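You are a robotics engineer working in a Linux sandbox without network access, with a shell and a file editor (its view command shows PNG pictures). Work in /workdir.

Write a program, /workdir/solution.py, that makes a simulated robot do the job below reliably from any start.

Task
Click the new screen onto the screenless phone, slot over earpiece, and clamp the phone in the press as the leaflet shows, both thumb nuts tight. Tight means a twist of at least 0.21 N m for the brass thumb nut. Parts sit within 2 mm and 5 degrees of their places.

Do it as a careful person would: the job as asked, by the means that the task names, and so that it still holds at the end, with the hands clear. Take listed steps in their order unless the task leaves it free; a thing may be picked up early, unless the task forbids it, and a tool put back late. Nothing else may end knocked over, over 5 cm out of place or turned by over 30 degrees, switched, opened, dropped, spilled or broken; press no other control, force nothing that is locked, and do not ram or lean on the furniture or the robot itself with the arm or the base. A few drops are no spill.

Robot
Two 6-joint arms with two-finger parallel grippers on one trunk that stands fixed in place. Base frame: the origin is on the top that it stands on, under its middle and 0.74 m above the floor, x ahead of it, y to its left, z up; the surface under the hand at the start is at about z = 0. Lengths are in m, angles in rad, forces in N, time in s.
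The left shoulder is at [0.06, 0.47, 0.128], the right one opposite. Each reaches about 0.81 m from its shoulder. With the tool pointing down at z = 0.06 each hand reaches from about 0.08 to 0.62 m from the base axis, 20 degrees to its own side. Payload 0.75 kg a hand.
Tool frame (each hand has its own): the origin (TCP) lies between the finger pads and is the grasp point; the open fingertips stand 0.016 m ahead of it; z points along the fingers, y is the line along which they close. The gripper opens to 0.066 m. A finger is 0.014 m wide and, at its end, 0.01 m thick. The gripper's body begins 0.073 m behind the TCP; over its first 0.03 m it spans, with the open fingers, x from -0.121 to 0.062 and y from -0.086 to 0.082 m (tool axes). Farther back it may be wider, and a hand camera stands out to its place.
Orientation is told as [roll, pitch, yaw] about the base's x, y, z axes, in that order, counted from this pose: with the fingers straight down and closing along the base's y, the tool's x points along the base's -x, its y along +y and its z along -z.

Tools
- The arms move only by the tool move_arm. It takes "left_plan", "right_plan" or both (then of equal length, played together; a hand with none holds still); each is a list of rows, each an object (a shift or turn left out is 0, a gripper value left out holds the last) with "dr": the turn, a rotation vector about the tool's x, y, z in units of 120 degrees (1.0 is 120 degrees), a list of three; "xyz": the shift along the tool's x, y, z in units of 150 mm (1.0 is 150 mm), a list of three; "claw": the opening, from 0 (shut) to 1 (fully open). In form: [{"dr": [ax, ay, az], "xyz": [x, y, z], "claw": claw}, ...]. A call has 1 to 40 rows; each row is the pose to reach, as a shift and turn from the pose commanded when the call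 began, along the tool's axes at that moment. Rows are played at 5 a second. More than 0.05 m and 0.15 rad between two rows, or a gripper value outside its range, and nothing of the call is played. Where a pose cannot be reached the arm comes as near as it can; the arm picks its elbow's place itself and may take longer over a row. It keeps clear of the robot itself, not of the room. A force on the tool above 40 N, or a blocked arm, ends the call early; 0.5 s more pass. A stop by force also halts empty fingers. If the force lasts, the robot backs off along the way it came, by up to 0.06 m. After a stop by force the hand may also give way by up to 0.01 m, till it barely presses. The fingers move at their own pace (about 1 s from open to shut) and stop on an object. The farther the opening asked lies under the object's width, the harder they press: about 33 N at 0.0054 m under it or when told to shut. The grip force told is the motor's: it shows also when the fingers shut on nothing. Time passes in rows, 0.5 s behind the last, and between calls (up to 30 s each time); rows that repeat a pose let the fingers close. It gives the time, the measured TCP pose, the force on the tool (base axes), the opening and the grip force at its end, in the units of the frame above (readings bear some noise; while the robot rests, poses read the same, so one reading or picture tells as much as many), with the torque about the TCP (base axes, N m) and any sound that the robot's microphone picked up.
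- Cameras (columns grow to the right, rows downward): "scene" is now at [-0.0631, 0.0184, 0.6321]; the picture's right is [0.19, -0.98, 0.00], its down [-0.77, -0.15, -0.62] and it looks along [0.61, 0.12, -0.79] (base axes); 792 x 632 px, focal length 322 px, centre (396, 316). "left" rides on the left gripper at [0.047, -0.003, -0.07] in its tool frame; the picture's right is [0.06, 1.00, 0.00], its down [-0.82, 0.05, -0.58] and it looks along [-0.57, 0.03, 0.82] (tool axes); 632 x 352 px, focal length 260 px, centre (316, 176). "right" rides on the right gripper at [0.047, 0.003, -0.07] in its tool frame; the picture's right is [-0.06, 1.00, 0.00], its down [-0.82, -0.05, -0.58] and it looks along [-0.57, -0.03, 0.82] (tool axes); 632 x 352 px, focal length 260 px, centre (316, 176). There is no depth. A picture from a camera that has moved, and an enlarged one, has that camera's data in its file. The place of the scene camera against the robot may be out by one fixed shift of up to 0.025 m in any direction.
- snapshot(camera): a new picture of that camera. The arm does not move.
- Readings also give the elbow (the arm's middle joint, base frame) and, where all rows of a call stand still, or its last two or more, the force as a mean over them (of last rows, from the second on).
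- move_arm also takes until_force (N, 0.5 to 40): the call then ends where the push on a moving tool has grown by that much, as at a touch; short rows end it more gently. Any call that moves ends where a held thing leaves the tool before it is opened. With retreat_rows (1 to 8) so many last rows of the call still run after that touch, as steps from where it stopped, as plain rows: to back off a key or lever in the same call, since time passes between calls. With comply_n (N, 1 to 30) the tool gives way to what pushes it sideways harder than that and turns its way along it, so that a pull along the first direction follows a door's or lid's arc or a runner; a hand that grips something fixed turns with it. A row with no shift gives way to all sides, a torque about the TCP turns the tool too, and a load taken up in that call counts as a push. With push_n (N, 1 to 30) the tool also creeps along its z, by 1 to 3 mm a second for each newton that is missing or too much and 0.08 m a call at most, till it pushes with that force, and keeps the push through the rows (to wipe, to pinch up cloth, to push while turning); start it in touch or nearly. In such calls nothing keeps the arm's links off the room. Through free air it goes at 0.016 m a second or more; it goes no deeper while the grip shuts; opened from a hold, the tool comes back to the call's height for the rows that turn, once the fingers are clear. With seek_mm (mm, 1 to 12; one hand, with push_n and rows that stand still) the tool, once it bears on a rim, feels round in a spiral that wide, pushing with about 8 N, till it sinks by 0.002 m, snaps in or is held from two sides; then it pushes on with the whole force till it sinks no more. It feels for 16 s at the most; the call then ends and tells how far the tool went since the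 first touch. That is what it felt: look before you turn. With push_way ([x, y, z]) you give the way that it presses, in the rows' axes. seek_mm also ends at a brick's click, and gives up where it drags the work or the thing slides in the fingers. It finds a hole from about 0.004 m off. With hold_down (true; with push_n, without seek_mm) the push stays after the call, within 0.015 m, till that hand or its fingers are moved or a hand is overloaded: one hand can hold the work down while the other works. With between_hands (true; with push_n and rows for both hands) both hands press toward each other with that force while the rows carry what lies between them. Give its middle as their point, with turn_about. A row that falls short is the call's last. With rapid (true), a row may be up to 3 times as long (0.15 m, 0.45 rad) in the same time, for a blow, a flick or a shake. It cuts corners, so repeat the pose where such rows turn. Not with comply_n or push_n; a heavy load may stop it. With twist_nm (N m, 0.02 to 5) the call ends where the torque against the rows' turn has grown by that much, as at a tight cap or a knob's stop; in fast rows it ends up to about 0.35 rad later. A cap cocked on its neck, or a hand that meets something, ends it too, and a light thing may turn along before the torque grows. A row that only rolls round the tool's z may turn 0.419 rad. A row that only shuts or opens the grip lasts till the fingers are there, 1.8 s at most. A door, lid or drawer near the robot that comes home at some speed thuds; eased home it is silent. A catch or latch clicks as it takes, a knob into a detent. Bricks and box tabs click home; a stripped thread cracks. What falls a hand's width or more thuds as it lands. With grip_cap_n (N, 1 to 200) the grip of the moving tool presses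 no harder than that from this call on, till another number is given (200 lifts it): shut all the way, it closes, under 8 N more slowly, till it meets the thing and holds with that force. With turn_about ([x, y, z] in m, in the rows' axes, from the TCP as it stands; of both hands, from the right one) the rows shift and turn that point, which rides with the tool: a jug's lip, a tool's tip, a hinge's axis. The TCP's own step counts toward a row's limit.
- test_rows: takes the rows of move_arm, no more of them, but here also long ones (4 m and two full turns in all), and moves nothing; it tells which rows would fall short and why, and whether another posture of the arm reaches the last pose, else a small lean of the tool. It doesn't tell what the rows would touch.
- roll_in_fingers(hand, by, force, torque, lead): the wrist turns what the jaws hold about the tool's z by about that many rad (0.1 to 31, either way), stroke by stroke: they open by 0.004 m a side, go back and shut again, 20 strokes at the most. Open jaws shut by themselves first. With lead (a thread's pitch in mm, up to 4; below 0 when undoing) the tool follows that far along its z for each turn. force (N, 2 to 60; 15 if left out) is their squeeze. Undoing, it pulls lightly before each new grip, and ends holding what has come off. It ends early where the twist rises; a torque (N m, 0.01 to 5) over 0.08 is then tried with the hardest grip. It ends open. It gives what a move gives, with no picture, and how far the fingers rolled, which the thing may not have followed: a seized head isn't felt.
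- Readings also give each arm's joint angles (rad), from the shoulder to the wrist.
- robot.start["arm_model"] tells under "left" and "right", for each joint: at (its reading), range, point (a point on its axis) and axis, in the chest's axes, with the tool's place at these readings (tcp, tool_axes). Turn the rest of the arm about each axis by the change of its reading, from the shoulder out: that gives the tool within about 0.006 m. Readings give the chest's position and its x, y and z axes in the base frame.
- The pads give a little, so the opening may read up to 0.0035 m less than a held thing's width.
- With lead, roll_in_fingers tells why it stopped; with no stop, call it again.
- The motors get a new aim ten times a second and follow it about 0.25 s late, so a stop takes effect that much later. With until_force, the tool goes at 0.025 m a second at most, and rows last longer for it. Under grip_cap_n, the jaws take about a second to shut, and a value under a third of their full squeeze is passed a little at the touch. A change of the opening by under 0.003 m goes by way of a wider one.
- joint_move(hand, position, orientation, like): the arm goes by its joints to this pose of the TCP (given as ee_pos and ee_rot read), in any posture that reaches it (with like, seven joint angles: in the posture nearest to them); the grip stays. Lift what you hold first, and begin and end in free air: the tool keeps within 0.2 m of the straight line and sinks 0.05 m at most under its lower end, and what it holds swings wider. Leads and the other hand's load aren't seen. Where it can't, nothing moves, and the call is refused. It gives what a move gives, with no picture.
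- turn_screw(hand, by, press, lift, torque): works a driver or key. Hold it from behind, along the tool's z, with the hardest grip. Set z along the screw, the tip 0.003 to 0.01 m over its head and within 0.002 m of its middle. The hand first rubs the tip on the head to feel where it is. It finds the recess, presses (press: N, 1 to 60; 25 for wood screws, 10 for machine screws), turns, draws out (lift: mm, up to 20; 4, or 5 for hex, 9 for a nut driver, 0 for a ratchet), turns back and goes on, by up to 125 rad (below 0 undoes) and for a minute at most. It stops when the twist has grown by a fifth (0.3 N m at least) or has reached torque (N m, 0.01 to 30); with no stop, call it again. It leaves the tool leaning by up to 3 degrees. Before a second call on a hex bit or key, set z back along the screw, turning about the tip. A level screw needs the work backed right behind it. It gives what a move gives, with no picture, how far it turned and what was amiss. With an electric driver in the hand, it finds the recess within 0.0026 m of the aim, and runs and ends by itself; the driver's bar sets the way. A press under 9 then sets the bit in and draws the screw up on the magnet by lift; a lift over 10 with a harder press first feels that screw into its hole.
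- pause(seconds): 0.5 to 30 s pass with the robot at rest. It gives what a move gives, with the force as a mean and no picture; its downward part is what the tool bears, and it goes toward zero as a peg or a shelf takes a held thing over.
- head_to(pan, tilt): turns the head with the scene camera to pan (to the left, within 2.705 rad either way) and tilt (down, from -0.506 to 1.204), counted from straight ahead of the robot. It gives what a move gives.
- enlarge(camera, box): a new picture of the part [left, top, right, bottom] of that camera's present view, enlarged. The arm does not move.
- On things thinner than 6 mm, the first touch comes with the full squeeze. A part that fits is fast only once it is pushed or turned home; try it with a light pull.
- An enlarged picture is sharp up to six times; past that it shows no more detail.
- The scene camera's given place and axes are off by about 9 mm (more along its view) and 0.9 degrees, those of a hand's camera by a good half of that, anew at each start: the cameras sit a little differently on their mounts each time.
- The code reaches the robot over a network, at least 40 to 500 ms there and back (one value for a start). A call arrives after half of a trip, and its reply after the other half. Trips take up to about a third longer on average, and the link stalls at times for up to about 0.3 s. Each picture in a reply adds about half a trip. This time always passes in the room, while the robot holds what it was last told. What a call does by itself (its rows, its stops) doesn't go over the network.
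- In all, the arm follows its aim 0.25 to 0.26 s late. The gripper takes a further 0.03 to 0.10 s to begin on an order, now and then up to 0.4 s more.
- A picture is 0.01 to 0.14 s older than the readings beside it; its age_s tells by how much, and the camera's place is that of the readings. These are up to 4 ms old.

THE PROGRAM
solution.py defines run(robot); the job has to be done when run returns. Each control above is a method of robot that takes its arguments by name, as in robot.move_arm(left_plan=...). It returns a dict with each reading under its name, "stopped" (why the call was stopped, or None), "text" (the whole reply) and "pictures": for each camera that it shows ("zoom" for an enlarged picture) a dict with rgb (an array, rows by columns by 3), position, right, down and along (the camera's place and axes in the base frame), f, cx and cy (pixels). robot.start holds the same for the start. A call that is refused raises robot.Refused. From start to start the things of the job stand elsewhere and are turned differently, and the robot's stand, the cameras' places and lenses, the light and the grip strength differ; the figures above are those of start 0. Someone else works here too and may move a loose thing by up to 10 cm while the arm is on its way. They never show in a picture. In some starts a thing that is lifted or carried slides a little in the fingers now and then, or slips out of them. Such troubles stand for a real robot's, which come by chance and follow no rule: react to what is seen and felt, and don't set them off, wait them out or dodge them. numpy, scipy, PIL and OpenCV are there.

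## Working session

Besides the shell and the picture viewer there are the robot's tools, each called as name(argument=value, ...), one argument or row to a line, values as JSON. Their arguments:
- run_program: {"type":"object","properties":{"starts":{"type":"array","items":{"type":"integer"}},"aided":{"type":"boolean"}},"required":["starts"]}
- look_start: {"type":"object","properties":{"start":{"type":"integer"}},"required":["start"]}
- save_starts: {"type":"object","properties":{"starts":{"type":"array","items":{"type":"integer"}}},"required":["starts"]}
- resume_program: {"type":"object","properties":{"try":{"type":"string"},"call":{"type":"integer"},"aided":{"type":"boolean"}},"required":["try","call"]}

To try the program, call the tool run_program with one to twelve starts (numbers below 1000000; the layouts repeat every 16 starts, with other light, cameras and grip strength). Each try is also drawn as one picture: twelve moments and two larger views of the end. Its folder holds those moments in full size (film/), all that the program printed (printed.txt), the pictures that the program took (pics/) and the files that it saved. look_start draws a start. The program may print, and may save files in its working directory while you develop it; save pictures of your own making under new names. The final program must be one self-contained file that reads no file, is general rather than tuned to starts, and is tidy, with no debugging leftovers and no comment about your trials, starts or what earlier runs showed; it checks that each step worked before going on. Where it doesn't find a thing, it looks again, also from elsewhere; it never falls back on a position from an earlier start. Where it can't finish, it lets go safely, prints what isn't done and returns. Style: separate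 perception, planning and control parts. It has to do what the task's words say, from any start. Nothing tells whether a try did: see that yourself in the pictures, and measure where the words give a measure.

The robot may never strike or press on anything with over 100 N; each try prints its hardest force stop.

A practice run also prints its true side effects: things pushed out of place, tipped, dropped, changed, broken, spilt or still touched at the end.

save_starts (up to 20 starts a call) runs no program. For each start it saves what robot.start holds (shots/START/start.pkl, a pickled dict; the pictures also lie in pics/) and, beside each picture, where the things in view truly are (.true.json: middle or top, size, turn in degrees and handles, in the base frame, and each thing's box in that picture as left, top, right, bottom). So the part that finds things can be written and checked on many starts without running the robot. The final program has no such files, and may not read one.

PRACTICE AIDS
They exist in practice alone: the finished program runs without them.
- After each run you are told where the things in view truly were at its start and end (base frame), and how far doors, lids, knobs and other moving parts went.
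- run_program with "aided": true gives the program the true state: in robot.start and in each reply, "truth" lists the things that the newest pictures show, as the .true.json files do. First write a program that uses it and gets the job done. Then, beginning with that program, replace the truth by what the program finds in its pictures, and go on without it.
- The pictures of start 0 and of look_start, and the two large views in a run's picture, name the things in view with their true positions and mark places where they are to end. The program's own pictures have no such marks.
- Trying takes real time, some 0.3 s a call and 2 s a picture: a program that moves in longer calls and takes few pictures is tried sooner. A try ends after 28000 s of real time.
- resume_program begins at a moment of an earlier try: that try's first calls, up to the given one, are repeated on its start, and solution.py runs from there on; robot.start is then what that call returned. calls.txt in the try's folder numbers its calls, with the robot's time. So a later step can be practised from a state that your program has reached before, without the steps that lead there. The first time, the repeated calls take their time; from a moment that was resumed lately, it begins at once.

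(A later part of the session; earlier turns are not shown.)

```bash
cd /workdir && cat src/f_plan.py
```

```text
# =============================================================================
# Planning
# =============================================================================

Move = namedtuple('Move', 'cost arm source grasp goal scrapes', defaults=[False])

# Of each part in the press: how high its underside lies when it is seated and when it enters its guide,
# and how high the things under the fingertips stand. Then how far the fingertips should reach below its
# underside for a firm hold, how closely it must be lined up, and its weight (N).
Handling = namedtuple('Handling', 'seat entry ledge depth play weight')
HANDLING = {name: Handling(*np.array(sizes) * MM, weight) for name, sizes, weight in [
    ('mould', (14.0, 61.0, 14.0, 3.0, 1.0), 1.0), ('phone', (22.0, 26.0, 14.0, 4.5, 0.85), 0.8),
    ('screen', (28.5, 29.5, 28.7, 6.5, 0.6), 0.2), ('pad', (29.5, 61.0, 29.5, 3.5, 1.0), 1.1),
    ('plate', (37.5, 61.0, 37.5, 2.5, 1.0), 3.0), ('nut', (55.0, 61.0, 47.5, -2.0, 0.9), 0.7)]}
PLATE_TOP = 47.5 * MM
LONGEST_STRETCH, TABLE_FRONT = 0.59, 0.53
TIP_CORNERS = FINGER_TIP + np.array([[-4.8, 0, 0], [4.8, 0, 0]]) * MM
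FINGER_PAD = FINGER_TIP - (0, 0, 4 * MM)


def opening_for(part):
    return min(part.shape.width + 14 * MM, FULL_GAP)


def tool_over(yaw, lean, height, centre=FINGER_TIP):
    """The tool's pose with a point of it over the origin, and with the fingertips at a height."""
    turn = flat(0, 0, 0, yaw) @ DOWN @ pose(turn=(0, lean, 0))
    return shifted(turn, (*-apply(turn, centre)[:2], height - apply(turn, TIP_CORNERS)[:, 2].min()))


def grasp_pose(part, yaw, lean, along, depth):
    """The tool's pose in a part's axes. A nut is held on the wrist's own axis."""
    return shifted(tool_over(yaw, lean, -depth, FINGER_TIP * (part.shape.symmetry > 0, 1, 1)), (along, 0, 0))


def is_upset(part):
    """Whether this is a nut that lies on its rim or on its back."""
    return not part.shape.symmetry and tilt_of(part.world) > 45 * DEG


def is_slab(part):
    """Whether a part goes over both studs."""
    return part.shape.length > 2 * STUD_X


def alike(part, T):
    """All poses in which a part lies just as it does at T."""
    return [T @ flat(0, 0, 0, yaw) for yaw in np.arange(0, 2 * np.pi - 0.01, part.shape.symmetry or 15 * DEG)]


def cloud(shape, spacing=7 * MM):
    """Points all over a shape's solids."""
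    points = []
    for corners in shape.corners:
        for k, a in enumerate(corners):
            points += [np.linspace(a, b, int(norm(a - b) / spacing) + 2) for b in corners[:k]]
    return np.unique((np.vstack(points) / (3 * MM)).round(), axis=0) * 3 * MM


def finger_sweep(part, margin):
    """Points on the fingers all along their way from open to shut on a part, in the tool's axes."""
    back, front = TIP_CORNERS[:, 0]
    return np.array([(x, k * (gap / 2 + y), FINGER_TIP[2] - h)
                     for gap in np.linspace(part.shape.width, opening_for(part), 3) for k in (-1, 1)
                     for h in np.array([0, 8, 16, 28, 40]) * MM for y in (0.1 * h, 2.8 * MM + 0.45 * h + margin)
                     for x in np.linspace(back - 0.35 * h - margin, front + 0.22 * h + margin, 4)])


class Planner:
    """Chooses the arm and the grasp that take a part from where it is to where it belongs."""

    LEANS = np.array([0, 5, -5, 10, -10, 15, -15, 20, -20, 25, -25, 30, -30]) * DEG
    TIPS = np.array([(32, -52), (-46, 36), (25, -40), (-30, 32), (12, -45), (-15, 36), (0, -50), (0, 0)]) * DEG

    def __init__(self, bench, arms):
        self.bench, self.arms = bench, arms
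        self.body_points = cloud(gripper_shape())
        self.nut_holder = [Body('hand', gripper_shape())]
        self.nut_holder += [Body('blade', blade_shape(k), pose((0, k * 15 * MM, 0))) for k in (-1, 1)]

    def reach_cost(self, arm, T):
        stretch = arm.chain.stretch(raised(T, max(TRAVEL_HEIGHT - T[2, 3], 0)))
        roll = abs(arm.chain.guess(T)[ROLL])
        if stretch > LONGEST_STRETCH or roll > 2.8:
            return np.inf
        near_leaflet = apply(T, self.body_points[::20])[:, 0].max() - 0.5
        return 80 * max(stretch - 0.56, 0) + 0.3 * roll + 30 * max(near_leaflet, 0)

    @staticmethod
    def joints_allow(arm, T):
        for target in (T, raised(T, max(TRAVEL_HEIGHT - T[2, 3], 0))):
            q = arm.chain.inverse(target)
            inside = np.all((q > arm.chain.limits[:, 0] + 0.08) & (q < arm.chain.limits[:, 1] - 0.08))
            if not inside or q[PITCH] < 0.3 or norm(between(arm.chain.pose(q), target)) > 1e-4:
                return False
        return True

    def crowding(self, part, T):
        """The cost of the gripper's body coming near the robot, or near the things other than a part."""
        points = apply(T, self.body_points)
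        room, from_robot = self.bench.room(points, [part]), self.bench.fixtures[0].distance(points)
        return max(6 - room / MM, 0) ** 2 / 5 + max(22 - from_robot / MM, 0) / 2 if room > 0 else np.inf

    def goal_cost(self, arm, part, goal, grasp):
        """The cost of holding a part at a goal: by reach and, for a nut, by hiding it from the scene camera."""
        cost = self.reach_cost(arm, goal @ grasp)
        if cost < np.inf and not part.shape.symmetry:
            eye = apply(inv(goal @ grasp), self.bench.scene.world[:3, 3])
            shown = np.sum(~hidden(apply(inv(grasp), part.shape.edges[:88, :3]), eye, self.nut_holder))
            cost += 0.5 * ramp(shown, 30, 10)
        return cost

    def moves(self, part, goals):
        """The possible moves with the firmest hold, the cheapest first, as far as reach can tell."""
        found = []
        alongs = [0, 12, -12] if is_slab(part) else [0, 15, -15, 30, -30] if part.shape.symmetry else [0]
        sources = alike(part, part.world)
        yaws = (0, np.pi) if part.shape.symmetry > np.pi else (0,)
        for arm, yaw, lean, along in product(self.arms, yaws, self.LEANS, alongs):
            grasp = grasp_pose(part, yaw, lean, along * MM, HANDLING[part.name].depth)
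            starts = sorted((self.reach_cost(arm, T @ grasp), k) for k, T in enumerate(sources))[:12]
            if starts[0][0] < np.inf:
                ends = sorted((self.goal_cost(arm, part, T, grasp), k) for k, T in enumerate(goals))[:2]
                awkward = 0.08 * abs(lean) / DEG + 0.06 * abs(along)
                found += [Move(awkward + a + b, arm, sources[k], grasp, goals[j]) for a, k in starts for b, j in ends]
        return sorted((move for move in found if move.cost < np.inf), key=lambda move: move.cost)

    def rise_for(self, part, points):
        """How far points must rise to be above all things but a part."""
        return (self.bench.ground(points, [part]) - points[:, 2]).max()

    def fitted(self, part, move, sweeps):
        """The move with the fingertips no deeper than the ground allows. It is void if too little is held then."""
        start = move.source @ move.grasp
        rise, wide_rise = (self.rise_for(part, apply(start, sweep)) / move.source[2, 2] for sweep in sweeps)
        if part.shape.top + HANDLING[part.name].depth - rise < min(0.7 * part.shape.top, 4.5 * MM):
            return move._replace(cost=np.inf)
        cost = move.cost + 0.1 * (max(rise, 0) + max(wide_rise, 0)) / MM
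        return move._replace(grasp=raised(move.grasp, max(rise, 0)), cost=cost, scrapes=rise > -1.2 * MM)

    def best(self, part, goals, avoid=()):
        """The best move that the joints allow and that leaves room for the fingers and the gripper, or None."""
        best, sweeps = Move(np.inf, *[None] * 4), [finger_sweep(part, margin * MM) for margin in (1.5, 6)]
        for move in self.moves(part, goals)[:400]:
            if move.cost >= best.cost:
                break
            move = self.fitted(part, move, sweeps)
            start, end = move.source @ move.grasp, move.goal @ move.grasp
            if move.cost < best.cost and self.joints_allow(move.arm, start) and self.joints_allow(move.arm, end):
                cost = move.cost + self.crowding(part, start) + self.crowding(part, end)
                cost += 1.5 * sum(norm(between(start, tried) * (1, 1, 1, 0.05, 0.05, 0.05)) < 6 * MM for tried in avoid)
                if cost < best.cost:
                    best = move._replace(cost=cost)
        return best if best.cost < np.inf else None

    def ways_out(self, part, without):
        """Level shifts, the shortest first, that take a part past everything to flat ground with room to grip it."""
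        sole, lengths = apply(part.world, part.shape.sole(1.5 * MM)), np.arange(1, 41) * 5 * MM
        strips = [(x * MM, k * (part.shape.width / 2 + y * MM), 0)
                  for x, y, k in product((-20, 0, 20), (10, 20), (-1, 1))]
        berth = apply(level_over(part, 0), np.vstack([part.shape.sole(-4 * MM), strips]))
        highest = np.maximum(sole[:, 2], self.bench.ground(sole, without)) + 1 * MM
        found = []
        for angle in yaw_of(part.world) + np.arange(24) * 15 * DEG:
            shifts = lengths[:, None] * (np.cos(angle), np.sin(angle), 0)
            swept = [(points + shifts[:, None]).reshape(-1, 3) for points in (sole, berth)]
            under, round_about = (self.bench.ground(points, without).reshape(len(shifts), -1) for points in swept)
            on_table = berth[:, 0].max() + shifts[:, 0] < TABLE_FRONT
            passes = np.logical_and.accumulate((under <= highest).all(axis=1) & on_table)
            ends = (np.ptp(round_about, axis=1) < 0.5 * MM) & (round_about.max(axis=1) < 5 * MM) & (lengths > 18 * MM)
            found += list(shifts[passes & ends][:1])
        return sorted(found, key=norm)

    def drag(self, part, goals):
        """The arm, the tool's pose and the shift that drag a part free, pushing no nut aside if possible. Or None."""
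        lying = part.local
        starts = self.approaches(flat(*apply(lying, (0, 0, part.shape.top)), yaw_of(lying)))
        for without in ([part], [part] + [nut for nut in self.bench.nuts if nut not in self.bench.stack]):
            options = []
            for shift in self.ways_out(part, without)[:10]:
                hands = [(arm, T) for arm, T in starts if self.reach_cost(arm, shifted(T, shift)) < np.inf
                         and self.joints_allow(arm, shifted(T, shift))]
                if hands and len(options) < 4:
                    part.local = shifted(level_over(part, 3 * MM), shift)
                    move = self.best(part, goals)
                    part.local = lying
                    options.append((25 * norm(shift) + (8 if move is None else move.cost), *hands[0], shift))
            if options:
                return min(options, key=FIRST)[1:]
        return None

    def bare_spots(self, shape, side):
        """Level poses on the bare table within reach of both arms, those toward a side (y) first."""
        spots = [flat(x, y, 0, yaw) for x in np.arange(0.12, 0.25, 0.02) for y in np.arange(-0.2, 0.21, 0.04)
                 for yaw in ((np.pi / 2, np.pi / 3, 2 * np.pi / 3) if shape.symmetry else (0,))]
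        return sorted((T for T in spots if self.bench.is_bare(T, shape)), key=lambda T: norm(T[:2, 3] - (0.17, side)))

    def relay(self, part, goals):
        """A move to a bare spot from which the other arm can go on, or None."""
        moves = (self.best(part, alike(part, spot)) for spot in self.bare_spots(part.shape, 0.3 * goals[0][1, 3])[:4])
        return next((move for move in moves if move is not None), None)

    def cost_at(self, arm, part, T):
        """The cost of a far leaning tool's pose by reach, by room and by how awkward it is for the wrist."""
        cost = self.reach_cost(arm, T)
        if cost == np.inf or not self.joints_allow(arm, T):
            return np.inf
        q = arm.chain.inverse(T)
        return cost + self.crowding(part, T) + 2 * max(abs(q[FOREARM]) - 0.9, 0) + 3 * max(0.8 - q[PITCH], 0)

    def tipping(self, nut):
        """A move that leans the hand over to tip a nut from its back to its rim, or from there upright. Or None."""
        axis, middle = nut.world[:3, 2], apply(nut.world, WHEEL_MIDDLE)
        yaws = np.arctan2(axis[1], axis[0]) + np.arange(12) * 30 * DEG
        sweeps, options = [finger_sweep(nut, margin * MM) for margin in (1.5, 5)], []
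        for yaw, (first, then) in product(yaws, self.TIPS):
            start = shifted(tool_over(yaw, first, middle[2] - 5 * MM, FINGER_PAD), middle * (1, 1, 0))
            rise, wide_rise = (self.rise_for(nut, apply(start, sweep)) for sweep in sweeps)
            grasp = inv(nut.world) @ raised(start, max(rise + 2 * MM, 0))
            left = tilt_of(tool_over(0, then, 0) @ inv(grasp))
            if abs(start[:3, 1] @ axis) < 0.2 and rise < 2.5 * MM:
                cost = 0.03 * max(left / DEG - 20, 0) + 6 * (left > 62 * DEG) + 6 * (left > 106 * DEG)
                cost += 0.1 * max(wide_rise, 0) / MM
                options += [(cost + self.cost_at(arm, nut, nut.world @ grasp), arm, grasp, then) for arm in self.arms]
        best, spots = Move(np.inf, *[None] * 4), self.bare_spots(nut.shape, middle[1])[:36:2]
        for cost, arm, grasp, lean in sorted(options, key=FIRST)[:8]:
            for spot, yaw in product(spots if cost < best.cost else (), yaws):
                goal = spot @ tool_over(yaw, lean, 0, FINGER_PAD) @ inv(grasp)
                goal = raised(goal, -nut.shape.lowest(goal))
                again = shifted(tool_over(yaw, 0, 10 * MM), spot[:3, 3])
                total = cost + self.reach_cost(arm, again) + 3 * norm(spot[:2, 3] - middle[:2])
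                if total < best.cost:
                    total += self.cost_at(arm, nut, goal @ grasp)
                    best = min(best, Move(total, arm, nut.world, grasp, goal), key=lambda move: move.cost)
        return best if best.cost < np.inf else None

    def approaches(self, spot, centre=FINGER_TIP):
        """Arms and tool poses with the fingertips at a level pose, the easiest first."""
        options = []
        for arm, yaw, lean in product(self.arms, np.arange(0, 360, 30) * DEG, self.LEANS):
            T = spot @ tool_over(yaw, lean, 0, centre)
            options.append((self.reach_cost(arm, T) + 0.08 * abs(lean) / DEG + 1.2 * abs(np.sin(yaw)), arm, T))
        options = sorted((option for option in options if option[0] < np.inf), key=FIRST)[:16]
        options = [(cost + self.crowding(None, T), arm, T) for cost, arm, T in options if self.joints_allow(arm, T)]
        return [option[1:] for option in sorted(options, key=FIRST) if option[0] < np.inf]

    def staging(self, arm, part, entry):
        """Poses that take a held part over open ground to beside the press, where a fall does the least harm."""
        x, y, _ = (part.world - self.bench.press.world)[:3, 3]
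        beyond = x > 0 and abs(y) < 0.1 + part.shape.length / 2
        for beside in ([85 * MM, 45 * MM] if beyond else []) + [max(-85 * MM, 0.2 - entry[0, 3])]:
            stage = shifted(entry, (beside, 0, 0))
            corner = shifted(stage, (0, np.clip((part.world - entry)[1, 3], -0.19, 0.19), 0))
            way = [T for T in (corner, stage) if self.reach_cost(arm, T @ inv(part.local)) < np.inf]
            if way and way[-1] is stage:
                return way
        return [stage]

    def touch(self, part, x, y):
        """The arm and the tool's pose with which shut fingers press on a point of a part's top."""
        options = self.approaches(flat(*apply(part.world, (x, y, part.shape.top)), yaw_of(part.world)))
        demand(options, 'the %s is out of reach' % part.name)
        return options[0]

    def lookouts(self, x, y):
        """Arms and tool poses, from two sides at most, from which a hand's camera looks down on a spot."""
        options = self.approaches(flat(x, y, 0.15, 0), centre=(-0.05, 0, 0.16))
        return options[:1] + [option for option in options if option[1][:3, 0] @ options[0][1][:3, 0] < 0.6][:1]

    def turner(self, nut):
        """The arm that reaches a nut best with an upright hand, and that hand's pose in mid-stroke."""
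        T = flat(*nut.world[:2, 3], PLATE_TOP, 0) @ grasp_pose(nut, 0, 0, 0, -9.5 * MM)
        arm = min(self.arms, key=lambda arm: arm.chain.stretch(T))
        return arm, T @ pose(turn=(0, 0, -arm.chain.clockwise * arm.chain.guess(T)[ROLL]))
```

```bash
cd /workdir && cat src/a_head.py; cat dev/brief.sh dev/seg.sh; dev/brief.sh 053_start403
```

```text
"""Fit a new screen to a phone and clamp it in the screen press.

The program has four parts: geometry (poses and the shapes of the things),
perception (finding those shapes in pictures), control (moving the soft arms
precisely) and planning (grasps and the steps of the leaflet).
"""
import re
from collections import namedtuple
from functools import lru_cache, partial
from itertools import product
from operator import itemgetter

import cv2
import numpy as np
from scipy.spatial import ConvexHull
from scipy.spatial.transform import Rotation

MM = 1e-3
DEG = np.pi / 180
FIRST = itemgetter(0)


# =============================================================================
# Geometry
# =============================================================================

def pose(position=(0, 0, 0), turn=(0, 0, 0)):
    """A 4 x 4 pose from a position and a rotation vector."""
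    T = np.eye(4)
    T[:3, :3] = cv2.Rodrigues(np.array(turn, float))[0]
    T[:3, 3] = position
    return T


def inv(T):
    out = np.eye(4)
    out[:3, :3] = T[:3, :3].T
    out[:3, 3] = -T[:3, :3].T @ T[:3, 3]
    return out


def between(A, B):
    """Shift and turn (six numbers) from pose A to pose B, in A's axes."""
    D = inv(A) @ B
    return np.r_[D[:3, 3], Rotation.from_matrix(D[:3, :3]).as_rotvec()]


def moved(T, step):
    """The pose T after a shift and turn in its own axes."""
    return T @ pose(step[:3], step[3:])


def shifted(T, shift):
    """The pose T after a shift in the base's axes."""
    return pose(shift) @ T


def raised(T, height):
    return shifted(T, (0, 0, height))


def apply(T, points):
    return np.asarray(points, float) @ T[:3, :3].T + T[:3, 3]


def flat(x, y, z, yaw):
    return pose((x, y, z), (0, 0, yaw))


def yaw_of(T):
    return np.arctan2(T[1, 0], T[0, 0])


def tilt_of(T):
    return np.arccos(np.clip(T[2, 2], -1, 1))


def wrap(angle):
    return (angle + np.pi) % (2 * np.pi) - np.pi


def norm(v):
    return float(np.linalg.norm(v))


def is_within(step, shift, turn):
    return norm(step[:3]) < shift and norm(step[3:]) < turn


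def spread(xy, z, tilt, yaw):
    """Standard deviations of a pose, given in mm and degrees."""
    return np.array([xy * MM, xy * MM, z * MM, tilt * DEG, tilt * DEG, yaw * DEG])


ANY = (0, 0, 0)
LIGHTER = (0.58, 0.58, 0.58)
DARKER = (-0.58, -0.58, -0.58)
BLUER = (-0.7, 0, 0.7)
LESS_RED = (-0.8, 0.6, 0)
REDDER = (1, 0, 0)


class Shape:
    """What a camera can see of a thing. Sizes are given in mm and kept in m.

    Edges are points with a tangent. Their contrast is the change of colour
    from the left of the tangent to its right, or ANY. Rods are upright
    cylinders, whose outline depends on the view. Solids hide what is behind
    them. Patches (class, weight, x0, x1, y0, y1) tell the colours from above.
    """

    def __init__(self, length=0.0, width=0.0, top=0.0, symmetry=np.pi):
        self.length, self.width, self.top = length * MM, width * MM, top * MM
        self.symmetry = symmetry
        self.edges = np.zeros((0, 10))
        self.rods = []
        self.solids = []
        self.corners = []
        self.patches = []

    def _add(self, points, tangents, contrast, weight):
        rest = np.tile(np.r_[contrast, weight], (len(points), 1))
        self.edges = np.vstack([self.edges, np.c_[points * MM, tangents, rest]])

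    def line(self, a, b, count, contrast=ANY, weight=1.0):
        a, b = np.array(a, float), np.array(b, float)
        t = (np.arange(count) + 0.8) / (count + 0.6)
        self._add(a + t[:, None] * (b - a), np.tile((b - a) / norm(b - a), (count, 1)), contrast, weight)

    def ring(self, x, y, z, radius, count, contrast=ANY, weight=1.0, start=0.0, sweep=2 * np.pi):
        a = start + sweep * (np.arange(count) + 0.5) / count
        points = np.c_[x + radius * np.cos(a), y + radius * np.sin(a), np.full(count, z)]
        self._add(points, np.c_[-np.sin(a), np.cos(a), np.zeros(count)], contrast, weight)

    def frame(self, x0, x1, y0, y1, z, counts, contrast=ANY, weight=1.0, corner=0.0):
        """A level rectangle, with round corners if their radius is given."""
        c = corner
        self.line((x0 + c, y0, z), (x1 - c, y0, z), counts[0], contrast, weight)
        self.line((x1, y0 + c, z), (x1, y1 - c, z), counts[1], contrast, weight)
        self.line((x1 - c, y1, z), (x0 + c, y1, z), counts[0], contrast, weight)
        self.line((x0, y1 - c, z), (x0, y0 + c, z), counts[1], contrast, weight)
        if c:
            for k, (x, y) in enumerate([(x1 - c, y1 - c), (x0 + c, y1 - c), (x0 + c, y0 + c), (x1 - c, y0 + c)]):
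                self.ring(x, y, z, c, 3, contrast, weight, k * np.pi / 2, np.pi / 2)

    def rod(self, x, y, z0, z1, radius, count, weight=1.0):
        self.rods.append((x * MM, y * MM, z0 * MM, z1 * MM, radius * MM, count, weight))

    def hull(self, points):
        self.corners.append(np.array(points, float) * MM)
        self.solids.append(np.unique(ConvexHull(self.corners[-1]).equations.round(7), axis=0))

    def block(self, x0, x1, y0, y1, z0, z1, corner=0.0):
        c = 0.6 * corner
        outline = [(x, y) for x in (x0 + c, x1 - c) for y in (y0, y1)]
        outline += [(x, y) for x in (x0, x1) for y in (y0 + c, y1 - c)]
        self.hull([(x, y, z) for x, y in outline for z in (z0, z1)])

    def drum(self, x, y, z0, z1, radius):
        angles = np.arange(16) * np.pi / 8
        self.hull([(x + radius * np.cos(a), y + radius * np.sin(a), z) for a in angles for z in (z0, z1)])

    def sole(self, inset=0.0):
        """Points all over the underside."""
        x, y = self.length / 2 - inset, self.width / 2 - inset
        points = np.array([(a, b, 0) for a in np.linspace(-x, x, int(x / (4 * MM)) + 3) for b in np.linspace(-y, y, 7)])
        return points if self.symmetry else points[np.linalg.norm(points, axis=1) < 1.01 * x]

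    def lowest(self, T):
        """The height of the lowest corner at a pose."""
        return apply(T, np.vstack(self.corners))[:, 2].min()

    def edges_from(self, eye):
        """All edges, with the rods' outlines as seen from a point."""
        parts = [self.edges]
        for x, y, z0, z1, radius, count, weight in self.rods:
            bearing = np.arctan2(eye[1] - y, eye[0] - x)
            half = np.arccos(min(1.0, radius / max(np.hypot(eye[0] - x, eye[1] - y), 1e-6)))
            for a in (bearing - half, bearing + half):
                rows = np.tile([x + radius * np.cos(a), y + radius * np.sin(a), 0, 0, 0, 1, *ANY, weight], (count, 1))
                rows[:, 2] = z0 + (z1 - z0) * (np.arange(count) + 0.5) / count
                parts.append(rows)
        return np.vstack(parts)


class Body:
    """A shape (or a camera) with its pose, which may ride on another body."""

    def __init__(self, name, shape=None, local=None, parent=None):
        self.name, self.shape, self.parent = name, shape, parent
        self.local = np.eye(4) if local is None else local

    @property
    def world(self):
        return self.local if self.parent is None else self.parent.world @ self.local

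    def attach(self, parent):
        world = self.world
        self.parent = parent
        self.put(world)

    def put(self, world):
        self.local = world if self.parent is None else inv(self.parent.world) @ world

    def rides_on(self, other):
        return self is other or (self.parent is not None and self.parent.rides_on(other))

    def distance(self, points):
        """How far the nearest of the points is from the solids (negative inside)."""
        local = apply(inv(self.world), points)
        return min((local @ planes[:, :3].T + planes[:, 3]).max(axis=1).min() for planes in self.shape.solids)

    def tops(self, points):
        """How high the solids reach above the table at the points' places."""
        T, tops = inv(self.world), np.zeros(len(points))
        feet = apply(T, points * (1, 1, 0))
        for planes in self.shape.solids:
            slope = planes[:, :3] @ T[:3, 2]
            slope[np.abs(slope) < 1e-6] = 1e-6
            z = -(feet @ planes[:, :3].T + planes[:, 3]) / slope
            high, low = z[:, slope > 0].min(axis=1), z[:, slope < 0].max(axis=1)
            tops = np.maximum(tops, high * (high > low))
        return tops


def level_over(body, height):
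    """A level pose over a body, at a height above the table."""
    return flat(*body.world[:2, 3], height, yaw_of(body.world))


#!/bin/bash
# brief.sh run_folder : the main events of a try
grep -E "=== step|Trying|While|Stopped|Trouble|heard|stopped: [a-z]|TURN|SOUNDS| False |plan |Error|FORCED|INSTALLED|INSPECTED|find " runs/$1/log.txt | cut -c1-${2:-170}
#!/bin/bash
# seg.sh run from to [width]
awk -F'[][]' -v lo=$2 -v hi=$3 '{split($2,a," "); if (a[1]>=lo && a[1]<=hi) print}' runs/$1/log.txt | cut -c1-${4:-200}
[  0    1s] === step 0 look at the bench
[  5   12s] find mould True (59.0 213.4 -3.6 | -0.8 0.3 67.3) f.mould:0.99/227
[  6   17s] find plate True (460.2 432.6 9.0 | 0.1 0.5 89.5) f.plate:0.99/152
[  7   23s] find pad True (377.4 433.3 9.5 | -0.0 0.3 89.6) f.pad:0.38/152
[  8   32s] find screen True (337.6 -126.6 18.8 | 0.3 -0.6 -94.7) f.screen:0.99/156
[ 10   39s] find phone True (254.3 -120.4 15.2 | 0.4 -0.6 -94.7) f.phone:0.98/222
[ 11   41s] find nut True (95.9 68.2 1.5 | -0.5 -0.1 0.0) f.nut:0.98/81
[ 12   43s] find nut True (335.1 -229.5 5.3 | -0.7 -0.3 0.0) f.nut:0.98/81
[ 14   50s] === step 1 put the mould on the studs
[ 14   50s] plan mould ('0.94', 'left', 'grasp', '(4.0 0.0 15.8 | 0.0 0.0 0.0)', 'goal', '(319.2 160.6 14.0 | 0.0 0.0 -90.3)')
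[ 41  100s]     move_arm stopped: stopped in row 3 (left hand): the force on the tool passed its limit at 41 N (the readings are from after the stop); the commanded pose 
[ 42  101s] Trying again: the left arm was stopped in row 3 (left hand): the force on the tool passed its limit at 41 N (the readings are from after the stop).
[ 43  104s]     move_arm stopped: stopped in row 5 (left hand): the force on the tool passed its limit at 40 N (the readings are from after the stop); the commanded pose 
[ 44  106s] While putting the mould back: the left arm was stopped in row 5 (left hand): the force on the tool passed its limit at 40 N (the readings are from after the s
[ 49  117s] find mould True (314.2 162.3 41.7 | -2.1 12.0 85.5) f.mould:0.98/216
[ 52  125s] plan mould ('0.46', 'left', 'grasp', '(4.0 0.0 12.8 | 0.0 0.0 0.0)', 'goal', '(319.2 160.6 14.0 | 0.0 0.0 -90.3)')
[ 94  191s] Trying again: the mould does not line up.
[ 96  194s] While putting the mould back: the left arm was out of reach.
    _say('=== step', k, name); step(); _save(job, k + 1)
    raise Trouble(complaint)
<run_path>.Trouble: the left arm was out of reach
[102  201s] SOUNDS [] calls 102 real 201
```

```bash
cd /workdir && dev/seg.sh 053_start403 14 102 260; cat runs/053_start403/printed.txt | tail -30; ls runs/053_start403 | head -30
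```

```text
[ 14   50s] align  True {} hand moved (0.00 -0.00 0.03 | 0.13 -0.21 -4.30) err (0.00 -0.00 0.03 | 0.13 -0.21 -4.30)
[ 14   50s]        c.press:0.83/242 c.mould:0.92/94 c.screen:0.83/156 c.phone:0.82/222 c.nut:0.76/91
[ 14   50s] === saved state 1 at call 14
[ 14   50s] === step 1 put the mould on the studs
[ 14   50s] plan mould ('0.94', 'left', 'grasp', '(4.0 0.0 15.8 | 0.0 0.0 0.0)', 'goal', '(319.2 160.6 14.0 | 0.0 0.0 -90.3)')
[ 15   52s]     l travel/pick 14 rows; at (74.1 221.0 75.8 | 0.0 -0.0 -112.5) lag [-3.8 -1.1  1.2 -0.1 -0.8 -1. ] F [-0.5, -0.1, -0.3] Tz 0.0 gap 65.9
[ 16   54s] part mould True {} hand moved (0.37 -1.56 -0.63 | -0.30 -0.33 -0.29) err (-0.03 -1.41 -0.60 | -0.10 -0.46 -4.34)
[ 16   54s]        c.mould:0.95/107
[ 16   54s]        tip in part [-0.88 -0.75 60.57]
[ 17   55s]     l go/pick 6 rows; at (72.5 220.0 31.1 | -0.1 -0.1 -112.8) lag [ 0.4  0.6 -1.8  4.   0.3 -3.3] F [-0.1, -0.5, -0.8] Tz 0.02 gap 65.9
[ 18   57s] part mould True {} hand moved (-0.16 -0.02 0.01 | -0.07 0.07 0.05) err (-0.17 -1.21 -0.54 | -0.16 -0.34 -4.30)
[ 18   57s]        c.mould:0.97/105
[ 18   57s]        tip in part [ 1.03 -0.39 15.24]
[ 19   58s]     l go/pick 5 rows; at (72.6 219.6 17.3 | 0.0 -0.0 -112.9) lag [ 2.4  2.7 -3.4  0.4  0.1 -1.8] F [-0.4, -1.9, -0.1] Tz -0.01 gap 65.9
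[ 20   59s]     l sink/pick 5 rows; at (72.9 219.5 16.9 | 0.0 0.1 -112.8) lag [ -0.4 -20.9  -1.1  -1.4   0.2   2.6] F [-1.3, 5.4, 13.0] Tz 0.14 gap 65.8
[ 21   60s]     l ease/pick/attempt 1 rows; at (72.8 219.5 17.0 | -0.1 0.2 -112.7) lag [ -0.4 -10.5  -2.6   0.2   3.6   2.6] F [-1.2, 5.5, 8.1] Tz 0.05 gap 65.7
[ 22   62s]     l grip/pick/attempt 1 rows; at (73.9 219.3 16.7 | 0.1 0.2 -112.7) lag [-2.3 -9.3 -2.7 -4.2  1.8  3.8] F [-0.1, 3.9, 7.0] Tz -0.01 gap 51.2
[ 23   65s]     l travel/carry 14 rows; at (234.4 154.3 77.9 | 0.0 0.4 -90.2) lag [ 4.4  2.9 -4.6 -0.5  3.7  6.4] F [0.8, -0.3, -1.3] Tz -0.02 gap 51.2
[ 24   67s] held mould True c.mould:0.95/99 moved (0.27 1.35 -0.28 | 0.24 -0.16 0.06) in hand (-4.7 0.1 -17.0 | 0.2 -0.4 0.1)
[ 25   70s]     l go/bring_over 11 rows; at (319.1 157.2 91.1 | -0.2 0.3 -90.2) lag [-3.2 -3.3  8.   1.9 -6.6 -1.7] F [0.4, -1.1, -0.8] Tz -0.03 gap 51.2
[ 27   73s] stack mould True {} hand moved (-0.24 -2.35 -2.17 | 0.82 -0.21 0.26) err (-0.06 -2.51 -2.42 | 0.90 -0.57 -3.84)
[ 27   73s]        c.press:1.00/15 c.mould:0.93/99 f.press:0.75/159 f.mould:0.88/175
[ 27   73s]        part moved (0.15 -0.00 -0.07 | 0.56 -0.13 -0.03) in press (0.8 2.6 76.2 | -0.3 -0.4 179.9) in hand (-4.5 0.1 -17.1 | 0.7 -0.5 0.0)
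[ 28   76s]     l go/bring_over 3 rows; at (319.5 155.9 81.8 | -0.6 0.5 -90.1) lag [ 0.3  0.2  0.5 -1.5 -1.8  5.4] F [1.8, -1.1, -2.1] Tz 0.03 gap 51.2
[ 30   79s] stack mould True {} hand moved (0.05 0.24 0.13 | -0.10 -0.10 -0.06) err (0.02 -2.26 -2.31 | 0.80 -0.66 -3.91)
[ 30   79s]        c.press:0.71/14 c.mould:0.96/99 f.press:0.72/145 f.mould:0.94/170
[ 30   79s]        part moved (-0.18 -0.00 0.00 | -0.13 0.09 0.02) in press (0.1 -0.5 64.6 | 0.1 0.1 -179.7) in hand (-4.7 0.1 -17.1 | 0.6 -0.4 0.0)
[ 31   80s]     l sink/enter 5 rows; at (319.1 156.4 71.8 | -1.3 1.4 -89.5) lag [ 0.6 -5.3  0.2 -0.5 -2.9 10.2] F [0.4, -0.5, 0.2] Tz 0.06 gap 51.2
[ 33   84s] stack mould True {} hand moved (0.26 1.58 2.84 | -0.62 0.50 -0.36) err (0.37 -0.78 0.55 | 0.21 -0.14 -4.27)
[ 33   84s]        c.press:0.96/23 c.mould:0.94/99 f.press:0.76/148 f.mould:0.99/168
[ 33   84s]        part moved (0.54 -0.01 -0.11 | -0.63 -7.02 0.06) in press (0.8 -1.3 51.9 | -0.6 -5.5 -178.7) in hand (-4.2 0.1 -17.2 | -0.0 -7.5 0.1)
[ 34   86s]     l sink/enter 5 rows; at (320.4 157.0 65.1 | -0.9 2.3 -89.2) lag [ 0.1 -2.3 -0.6 -0.5 -0.2 -1.4] F [-1.6, 0.5, -3.0] Tz -0.03 gap 51.2
[ 36   90s] stack mould True {} hand moved (0.08 0.35 0.17 | 0.22 0.00 0.05) err (0.48 -0.44 0.73 | 0.43 -0.14 -4.22)
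[ 36   90s]        c.press:0.88/26 c.mould:0.94/99 f.press:0.79/166 f.mould:0.97/159
[ 36   90s]        part moved (0.39 0.01 -0.10 | 0.24 -3.04 -0.15) in press (1.0 -1.3 47.8 | -0.9 -8.1 -178.9) in hand (-3.8 0.1 -17.2 | 0.2 -10.5 -0.1)
[ 37   93s]     l go/slide_down 8 rows; at (321.7 153.0 48.6 | 0.8 9.4 -89.4) lag [ -3.1 -37.5 -10.1  -1.2  22.7   6.7] F [-7.4, 8.7, 22.7] Tz 0.12 gap 51.2
[ 38   95s]     l slide_down/place 3 rows; at (321.6 153.1 48.7 | 0.8 9.4 -89.4) lag [ 0.  -0.6  0.5  0.   0.   0. ] F [0.2, -0.1, -1.1] Tz -0.01 gap 51.2
[ 40   98s] stack mould True {} hand moved (-0.32 -0.31 -0.36 | -0.33 -0.05 -0.07) err (0.16 -0.88 0.54 | 0.13 -0.19 -4.23)
[ 40   98s]        c.press:1.00/16 c.mould:0.88/93 f.press:0.79/180 f.mould:0.93/127
[ 40   98s]        part moved (-2.65 -0.01 9.37 | -0.06 -11.22 0.37) in press (1.4 -2.3 41.9 | 1.3 -12.3 -179.2) in hand (-8.1 0.1 -8.5 | 0.1 -21.7 0.3)
[ 41  100s]     move_arm stopped: stopped in row 3 (left hand): the force on the tool passed its limit at 41 N (the readings are from after the stop); the commanded pose is now the measured one ['stopped in row 3 (left hand): the force on the tool passed its l
[ 42  101s] Trying again: the left arm was stopped in row 3 (left hand): the force on the tool passed its limit at 41 N (the readings are from after the stop).
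[ 43  104s]     move_arm stopped: stopped in row 5 (left hand): the force on the tool passed its limit at 40 N (the readings are from after the stop); the commanded pose is now the measured one ['stopped in row 5 (left hand): the force on the tool passed its l
[ 44  106s] While putting the mould back: the left arm was stopped in row 5 (left hand): the force on the tool passed its limit at 40 N (the readings are from after the stop).
[ 45  107s]     l grip/open_hands/back_out 1 rows; at (313.2 151.8 49.1 | -1.7 17.9 -92.6) lag [ 0.6  2.7  2.   0.2 -3.4 -3.2] F [-0.1, 0.7, -1.1] Tz -0.04 gap 66.3
[ 46  110s]     l travel/park 23 rows; at (300.5 468.8 221.4 | -0.0 -0.3 0.1) lag [ 4.1 -1.8 -3.2 -0.   0.1  6. ] F [0.2, -0.3, 0.2] Tz 0.02 gap 66.3
[ 49  117s] find mould True (314.2 162.3 41.7 | -2.1 12.0 85.5) f.mould:0.98/216
[ 50  121s]     l travel/inspect 20 rows; at (312.5 159.5 105.3 | 0.1 0.1 -94.6) lag [ 4.4 -1.4  1.9 -2.6 -1.1  3.1] F [-0.2, 0.4, -1.0] Tz 0.04 gap 66.3
[ 52  125s] stack mould True {} hand moved (0.59 0.61 0.22 | 0.36 -0.02 -0.02) err (0.81 0.04 0.60 | 0.53 -0.23 -4.25)
[ 52  125s]        c.press:0.92/38 c.mould:0.96/107 f.press:0.74/149 f.mould:0.92/182
[ 52  125s]        part moved (-0.56 0.22 0.19 | -0.18 0.04 -0.13) in press (1.7 5.0 41.7 | -2.0 12.0 -4.2) in hand (-2.4 1.1 -63.4 | -2.2 12.1 -180.0)
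[ 52  125s] plan mould ('0.46', 'left', 'grasp', '(4.0 0.0 12.8 | 0.0 0.0 0.0)', 'goal', '(319.2 160.6 14.0 | 0.0 0.0 -90.3)')
[ 53  127s]     l travel/pick 7 rows; at (314.4 160.8 115.9 | 2.3 -12.1 -94.8) lag [-0.4 -1.3 -0.9 -0.9 -2.4 -3.9] F [0.0, -0.2, -0.5] Tz 0.02 gap 66.3
[ 54  129s] part mould True {} hand moved (0.29 -1.49 0.07 | -0.94 -0.04 -0.10) err (0.93 -1.20 0.20 | -0.61 -0.24 -4.37)
[ 54  129s]        c.mould:0.92/102
[ 54  129s]        tip in part [12.66  1.71 56.32]
[ 55  130s]     l go/pick 6 rows; at (312.4 162.0 73.4 | 1.9 -12.1 -94.4) lag [-1.1 -3.3  3.7  2.1 -0.3 -0. ] F [-1.7, 0.9, -0.6] Tz -0.02 gap 66.3
[ 56  132s] part mould True {} hand moved (-0.12 0.61 0.19 | 0.28 0.22 0.01) err (0.97 -0.70 0.34 | -0.41 -0.04 -4.36)
[ 56  132s]        c.mould:0.90/104
[ 56  132s]        tip in part [ 3.19 -0.11 14.91]
[ 57  133s]     l go/pick 6 rows; at (313.3 161.9 54.6 | 1.7 -11.9 -94.4) lag [-1.3  1.4 -0.4  0.9  4.6 -0.8] F [0.1, 0.3, -0.4] Tz 0.01 gap 66.3
[ 58  134s]     l grip/pick/attempt 1 rows; at (313.6 161.1 54.7 | 1.9 -12.0 -94.7) lag [-0.2  1.5 -0.5  0.9  0.6 -3.6] F [-0.3, 0.1, 0.1] Tz -0.04 gap 51.0
[ 59  136s]     l go/bring_over 4 rows; at (309.0 163.9 64.8 | 0.9 -10.1 -97.1) lag [  7.8  33.5  13.1  -9.5  -7.4 -35.1] F [3.1, -5.9, -18.9] Tz -0.36 gap 51.0
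[ 61  140s] stack mould True {} hand moved (-0.64 -0.28 -0.30 | 0.59 -0.66 0.40) err (0.29 -0.99 0.10 | 0.16 -0.72 -3.95)
[ 61  140s]        c.press:0.89/18 c.mould:0.91/103 f.press:0.66/143 f.mould:0.94/96
[ 61  140s]        part moved (0.62 0.11 -0.96 | 0.67 -7.86 -0.58) in press (3.4 10.1 51.5 | 1.4 -18.6 172.2) in hand (-3.3 0.2 -13.3 | 0.8 -7.9 -0.5)
[ 62  143s]     l go/bring_over 7 rows; at (319.4 159.7 67.4 | -1.5 9.0 -90.8) lag [ -4.9  19.   10.5  -4.1  -6.  -16.2] F [0.2, 1.9, -16.8] Tz -0.22 gap 51.1
[ 63  144s]     l nudge/settle 3 rows; at (320.9 159.5 66.8 | -1.7 8.4 -89.7) lag [-8.  25.8  0.9 -2.   3.5 -1.2] F [2.7, -1.5, -10.5] Tz 0.0 gap 51.1
[ 64  145s]     l nudge/settle 3 rows; at (321.0 159.6 67.2 | -2.4 7.6 -90.0) lag [-8.1 23.9  2.1 -1.4  2.1 -5.9] F [1.7, -0.3, -11.2] Tz -0.06 gap 51.1
[ 65  147s]     l nudge/settle 3 rows; at (321.3 159.5 67.3 | -1.6 7.9 -89.4) lag [-9.1 23.3  2.2 -1.5  0.5  2.7] F [3.7, -0.9, -10.7] Tz -0.03 gap 51.1
[ 66  148s]     l nudge/settle 3 rows; at (320.9 159.5 67.6 | -2.1 7.1 -89.9) lag [-6.2 20.1  6.  -4.5 -3.6 -1.2] F [1.6, -0.7, -10.5] Tz -0.05 gap 51.1
[ 67  149s]     l nudge/settle 3 rows; at (321.2 159.4 67.7 | -1.3 7.4 -89.2) lag [-8.7 21.7  2.6 -1.7 -0.6  6.5] F [3.4, -2.5, -9.1] Tz 0.01 gap 51.1
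[ 68  151s]     l nudge/settle 3 rows; at (320.5 159.6 68.3 | -1.8 6.9 -89.9) lag [-4.6 19.8  3.5 -6.6  1.5  0.3] F [4.1, -2.1, -10.2] Tz -0.06 gap 51.1
[ 70  154s] stack mould True {} hand moved (-0.16 -0.31 -0.24 | -0.21 -0.07 0.04) err (0.23 -0.80 0.36 | 0.11 -0.27 -4.13)
[ 70  154s]        c.press:0.88/24 c.mould:0.98/94 f.press:0.80/203 f.mould:0.94/148
[ 70  154s]        part moved (0.98 0.00 -3.14 | 0.91 -15.34 0.10) in press (2.6 -0.8 52.5 | 0.0 -16.4 -179.7) in hand (-1.9 0.2 -16.3 | 1.8 -23.2 -0.7)
[ 71  156s]     l nudge/settle 4 rows; at (319.0 158.3 72.3 | -1.0 14.6 -90.5) lag [ -6.4   9.   12.4   5.6  -6.6 -21.4] F [1.6, 0.2, -16.5] Tz -0.21 gap 51.0
[ 72  157s]     l nudge/settle 3 rows; at (319.9 157.4 72.7 | -1.0 18.7 -90.0) lag [-8.1  7.7 10.4  2.5 -5.3 -8.5] F [1.1, 1.8, -13.1] Tz -0.03 gap 51.0
[ 73  159s]     l nudge/settle 3 rows; at (320.7 156.7 72.8 | -1.4 20.9 -89.9) lag [-10.    9.    8.1   3.9  -4.4  -7.6] F [-0.4, 5.9, -16.2] Tz -0.2 gap 51.0
[ 74  160s]     l nudge/settle 3 rows; at (321.0 156.4 72.9 | -2.0 21.8 -90.3) lag [-7.8  8.7  9.4 -1.  -5.7 -5.4] F [1.1, 2.0, -10.9] Tz -0.12 gap 51.0
[ 75  161s]     l nudge/settle 3 rows; at (321.0 157.0 74.7 | -3.5 21.5 -91.3) lag [ -8.7   1.3  14.5   1.1  -7.8 -14.8] F [-0.5, 5.1, -14.8] Tz -0.23 gap 51.0
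[ 76  163s]     l nudge/settle 3 rows; at (321.6 156.6 73.8 | -2.7 22.6 -90.1) lag [-11.2   9.3   6.5   3.   -1.2  -2.6] F [-0.3, 4.9, -14.2] Tz -0.17 gap 51.0
[ 78  167s] stack mould True {} hand moved (-0.18 -0.62 -0.89 | -0.87 -0.19 -0.60) err (-0.24 -1.59 -0.40 | -0.78 -0.49 -4.54)
[ 78  167s]        c.press:1.00/21 c.mould:0.94/78 f.press:0.84/202 f.mould:0.99/120
[ 78  167s]        part moved (0.91 -0.06 -3.01 | -0.79 -15.92 0.55) in press (2.5 -1.4 57.2 | -0.9 -16.7 -178.6) in hand (0.1 0.2 -18.7 | 0.9 -39.1 -0.5)
[ 79  169s]     l nudge/settle 4 rows; at (320.7 154.0 75.9 | 0.6 30.6 -88.4) lag [-12.3   6.6   3.9   7.3  -2.    1.5] F [0.1, 3.8, -12.6] Tz 0.06 gap 51.0
[ 80  171s]     l nudge/settle 3 rows; at (320.4 153.0 75.6 | 0.6 35.1 -88.3) lag [-11.1   8.3   0.9   6.7   3.1   6.5] F [0.5, 0.8, -8.9] Tz 0.03 gap 51.0
[ 81  172s]     l nudge/settle 3 rows; at (320.7 152.6 75.7 | 0.2 36.9 -88.7) lag [-12.    3.3   6.9   8.8  -4.    6. ] F [-2.3, 3.7, -9.9] Tz 0.13 gap 51.0
[ 82  174s]     l nudge/settle 3 rows; at (320.9 152.4 76.1 | -0.4 37.9 -89.2) lag [-11.7   3.2   6.6   7.8  -2.9   2.6] F [-3.0, 9.3, -12.5] Tz -0.01 gap 51.0
[ 83  175s]     l nudge/settle 3 rows; at (322.0 152.8 77.5 | -2.5 37.3 -90.5) lag [-11.1   2.1   5.6   3.8  -0.4   2.9] F [-1.3, 7.1, -12.3] Tz -0.04 gap 51.0
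[ 84  176s]     l nudge/settle 3 rows; at (322.4 152.8 77.8 | -0.5 37.9 -88.5) lag [-18.2   0.6   1.2  14.1   0.1   9.6] F [-2.1, 6.0, -13.8] Tz 0.25 gap 51.0
[ 86  180s] stack mould True {} hand moved (-0.19 -0.14 0.24 | 0.04 0.07 -0.10) err (-0.43 -1.45 0.19 | -0.51 -0.35 -4.49)
[ 86  180s]        c.press:0.95/22 c.mould:0.97/94 f.press:0.88/157 f.mould:0.99/99
[ 86  180s]        part moved (0.74 -0.07 -2.84 | 0.31 -16.02 0.64) in press (2.8 -2.7 59.8 | 0.4 -17.2 -177.7) in hand (2.5 0.2 -20.4 | 0.7 -55.2 0.1)
[ 87  182s]     l nudge/settle 4 rows; at (320.9 150.3 74.5 | 0.8 46.3 -88.2) lag [-17.    8.3   1.8  12.8  -3.9   1.2] F [-3.0, 8.6, -14.4] Tz -0.02 gap 51.1
[ 88  183s]     l nudge/settle 3 rows; at (321.1 149.7 74.2 | 0.1 50.4 -88.9) lag [-16.5   7.1   1.   15.6  -1.2   0.5] F [-2.2, 6.2, -11.4] Tz 0.21 gap 51.0
[ 89  184s]     l nudge/settle 3 rows; at (321.5 149.4 74.1 | -0.6 52.6 -89.6) lag [-15.3   6.4   3.5  13.1  -2.3   4. ] F [-2.6, 8.8, -10.1] Tz 0.04 gap 51.0
[ 90  185s]     l nudge/settle 3 rows; at (321.1 148.0 80.1 | -0.4 53.9 -90.0) lag [-8.6 -0.4 -1.6  0.1  8.5 -0.7] F [-0.5, 3.8, -3.1] Tz -0.09 gap 51.0
[ 91  186s]     l nudge/settle 3 rows; at (321.6 147.7 79.8 | -1.1 54.1 -90.5) lag [-8.5  0.5 -2.4 -0.7  7.3  0.5] F [-2.0, 7.8, -3.5] Tz 0.03 gap 51.0
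[ 92  187s]     l nudge/settle 3 rows; at (322.3 147.3 79.5 | -1.8 54.5 -90.8) lag [-10.5   6.1 -11.2   0.2  12.8  -0.2] F [-1.6, 5.1, -3.4] Tz 0.12 gap 51.0
[ 94  191s] stack mould True {} hand moved (-0.42 -0.20 -0.09 | 0.06 0.06 -0.17) err (-0.85 -1.22 0.51 | -0.20 -0.22 -4.45)
[ 94  191s]        c.press:0.94/31 c.mould:0.93/118 f.press:0.90/107 f.mould:0.85/112
[ 94  191s]        part moved (1.18 -0.15 -4.90 | -0.70 -8.82 0.14) in press (0.3 -2.5 60.5 | -0.8 -9.4 -178.7) in hand (7.2 0.1 -22.3 | -0.1 -64.0 0.2)
[ 94  191s] Trying again: the mould does not line up.
[ 95  193s]     move_arm stopped: None ['left hand out of reach, approached as far as the arm can: row 1 (row 1: joint 5 at its end (1 is at the shoulder); short by 0.01 m and 0.0 rad)']
[ 96  194s] While putting the mould back: the left arm was out of reach.
[ 97  195s]     l grip/open_hands/back_out 1 rows; at (320.4 145.6 101.8 | -1.2 54.6 -90.6) lag [ 2.   2.  -1.6 -1.1  4.9  0.7] F [0.0, -0.3, -0.8] Tz -0.04 gap 66.0
[ 98  196s]     move_arm stopped: None ['left hand out of reach, approached as far as the arm can: row 1 (row 1: joint 5 at its end (1 is at the shoulder); short by 0.012 m and 0.0 rad)']
[ 99  196s] Traceback (most recent call last):
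[100  197s]     l grip/withdraw/run 1 rows; at (320.5 145.6 107.5 | -0.9 54.3 -90.5) lag [ 1.3 -1.1 -0.2 -2.2 -0.2 -1. ] F [0.6, -3.5, -0.4] Tz 0.03 gap 66.0
[101  200s]     l travel/park 23 rows; at (300.3 471.5 222.3 | 0.1 -0.6 -0.1) lag [-5.7 -5.7 -3.  -1.6 -1.1 -7.4] F [1.7, 0.2, 0.3] Tz 0.02 gap 66.0
[102  201s] SOUNDS [] calls 102 real 201
    self.handler.install(part, lambda: level_over(below, HANDLING[part.name].seat) @ flat(0, 0, 0, turn))
    ~~~~~~~~~~~~~~~~~~~~^^^^^^^^^^^^^^^^^^^^^^^^^^^^^^^^^^^^^^^^^^^^^^^^^^^^^^^^^^^^^^^^^^^^^^^^^^^^^^^^^
  File "solution.py", line 2140, in install
    self.locate(part)
    ~~~~~~~~~~~^^^^^^
  File "solution.py", line 1827, in locate
    self.make_room_for(None)
    ~~~~~~~~~~~~~~~~~~^^^^^^
  File "solution.py", line 1822, in make_room_for
    other.park()
    ~~~~~~~~~~^^
  File "solution.py", line 1438, in park
    self.travel(place)
    ~~~~~~~~~~~^^^^^^^
  File "solution.py", line 1416, in travel
    self.follow(self.thinned([self.q] + up) + across + self.line(tops[-1], targets[-1], 20 * MM), 45 * MM, claw)
    ~~~~~~~~~~~^^^^^^^^^^^^^^^^^^^^^^^^^^^^^^^^^^^^^^^^^^^^^^^^^^^^^^^^^^^^^^^^^^^^^^^^^^^^^^^^^^^^^^^^^^^^^^^^^
  File "solution.py", line 1387, in follow
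    self.play(self.spaced(aims, stride) + [aims[-1], last], claw, **options)
    ~~~~~~~~~^^^^^^^^^^^^^^^^^^^^^^^^^^^^^^^^^^^^^^^^^^^^^^^^^^^^^^^^^^^^^^^
  File "solution.py", line 2508, in g
    out = f(self, *a, **k)
  File "solution.py", line 1352, in play
    demand(options, 'the %s arm was %s' % (self.side, stop.split(';')[0]))
    ~~~~~~^^^^^^^^^^^^^^^^^^^^^^^^^^^^^^^^^^^^^^^^^^^^^^^^^^^^^^^^^^^^^^^^
  File "solution.py", line 797, in demand
    raise Trouble(complaint)
<run_path>.Trouble: the left arm was out of reach

SOUNDS [] calls 102 real 201
calls.txt
film
film.png
fit_005_find.jpg
fit_006_find.jpg
fit_007_find.jpg
fit_008_find.jpg
fit_010_find.jpg
fit_011_find.jpg
fit_012_find.jpg
fit_014_align.jpg
fit_016_part.jpg
fit_018_part.jpg
fit_024_held.jpg
fit_027_stack.jpg
fit_030_stack.jpg
fit_033_stack.jpg
fit_036_stack.jpg
fit_040_stack.jpg
fit_049_find.jpg
fit_052_stack.jpg
fit_054_part.jpg
fit_056_part.jpg
fit_061_stack.jpg
fit_070_stack.jpg
fit_078_stack.jpg
fit_086_stack.jpg
fit_094_stack.jpg
log.pkl
log.txt
```

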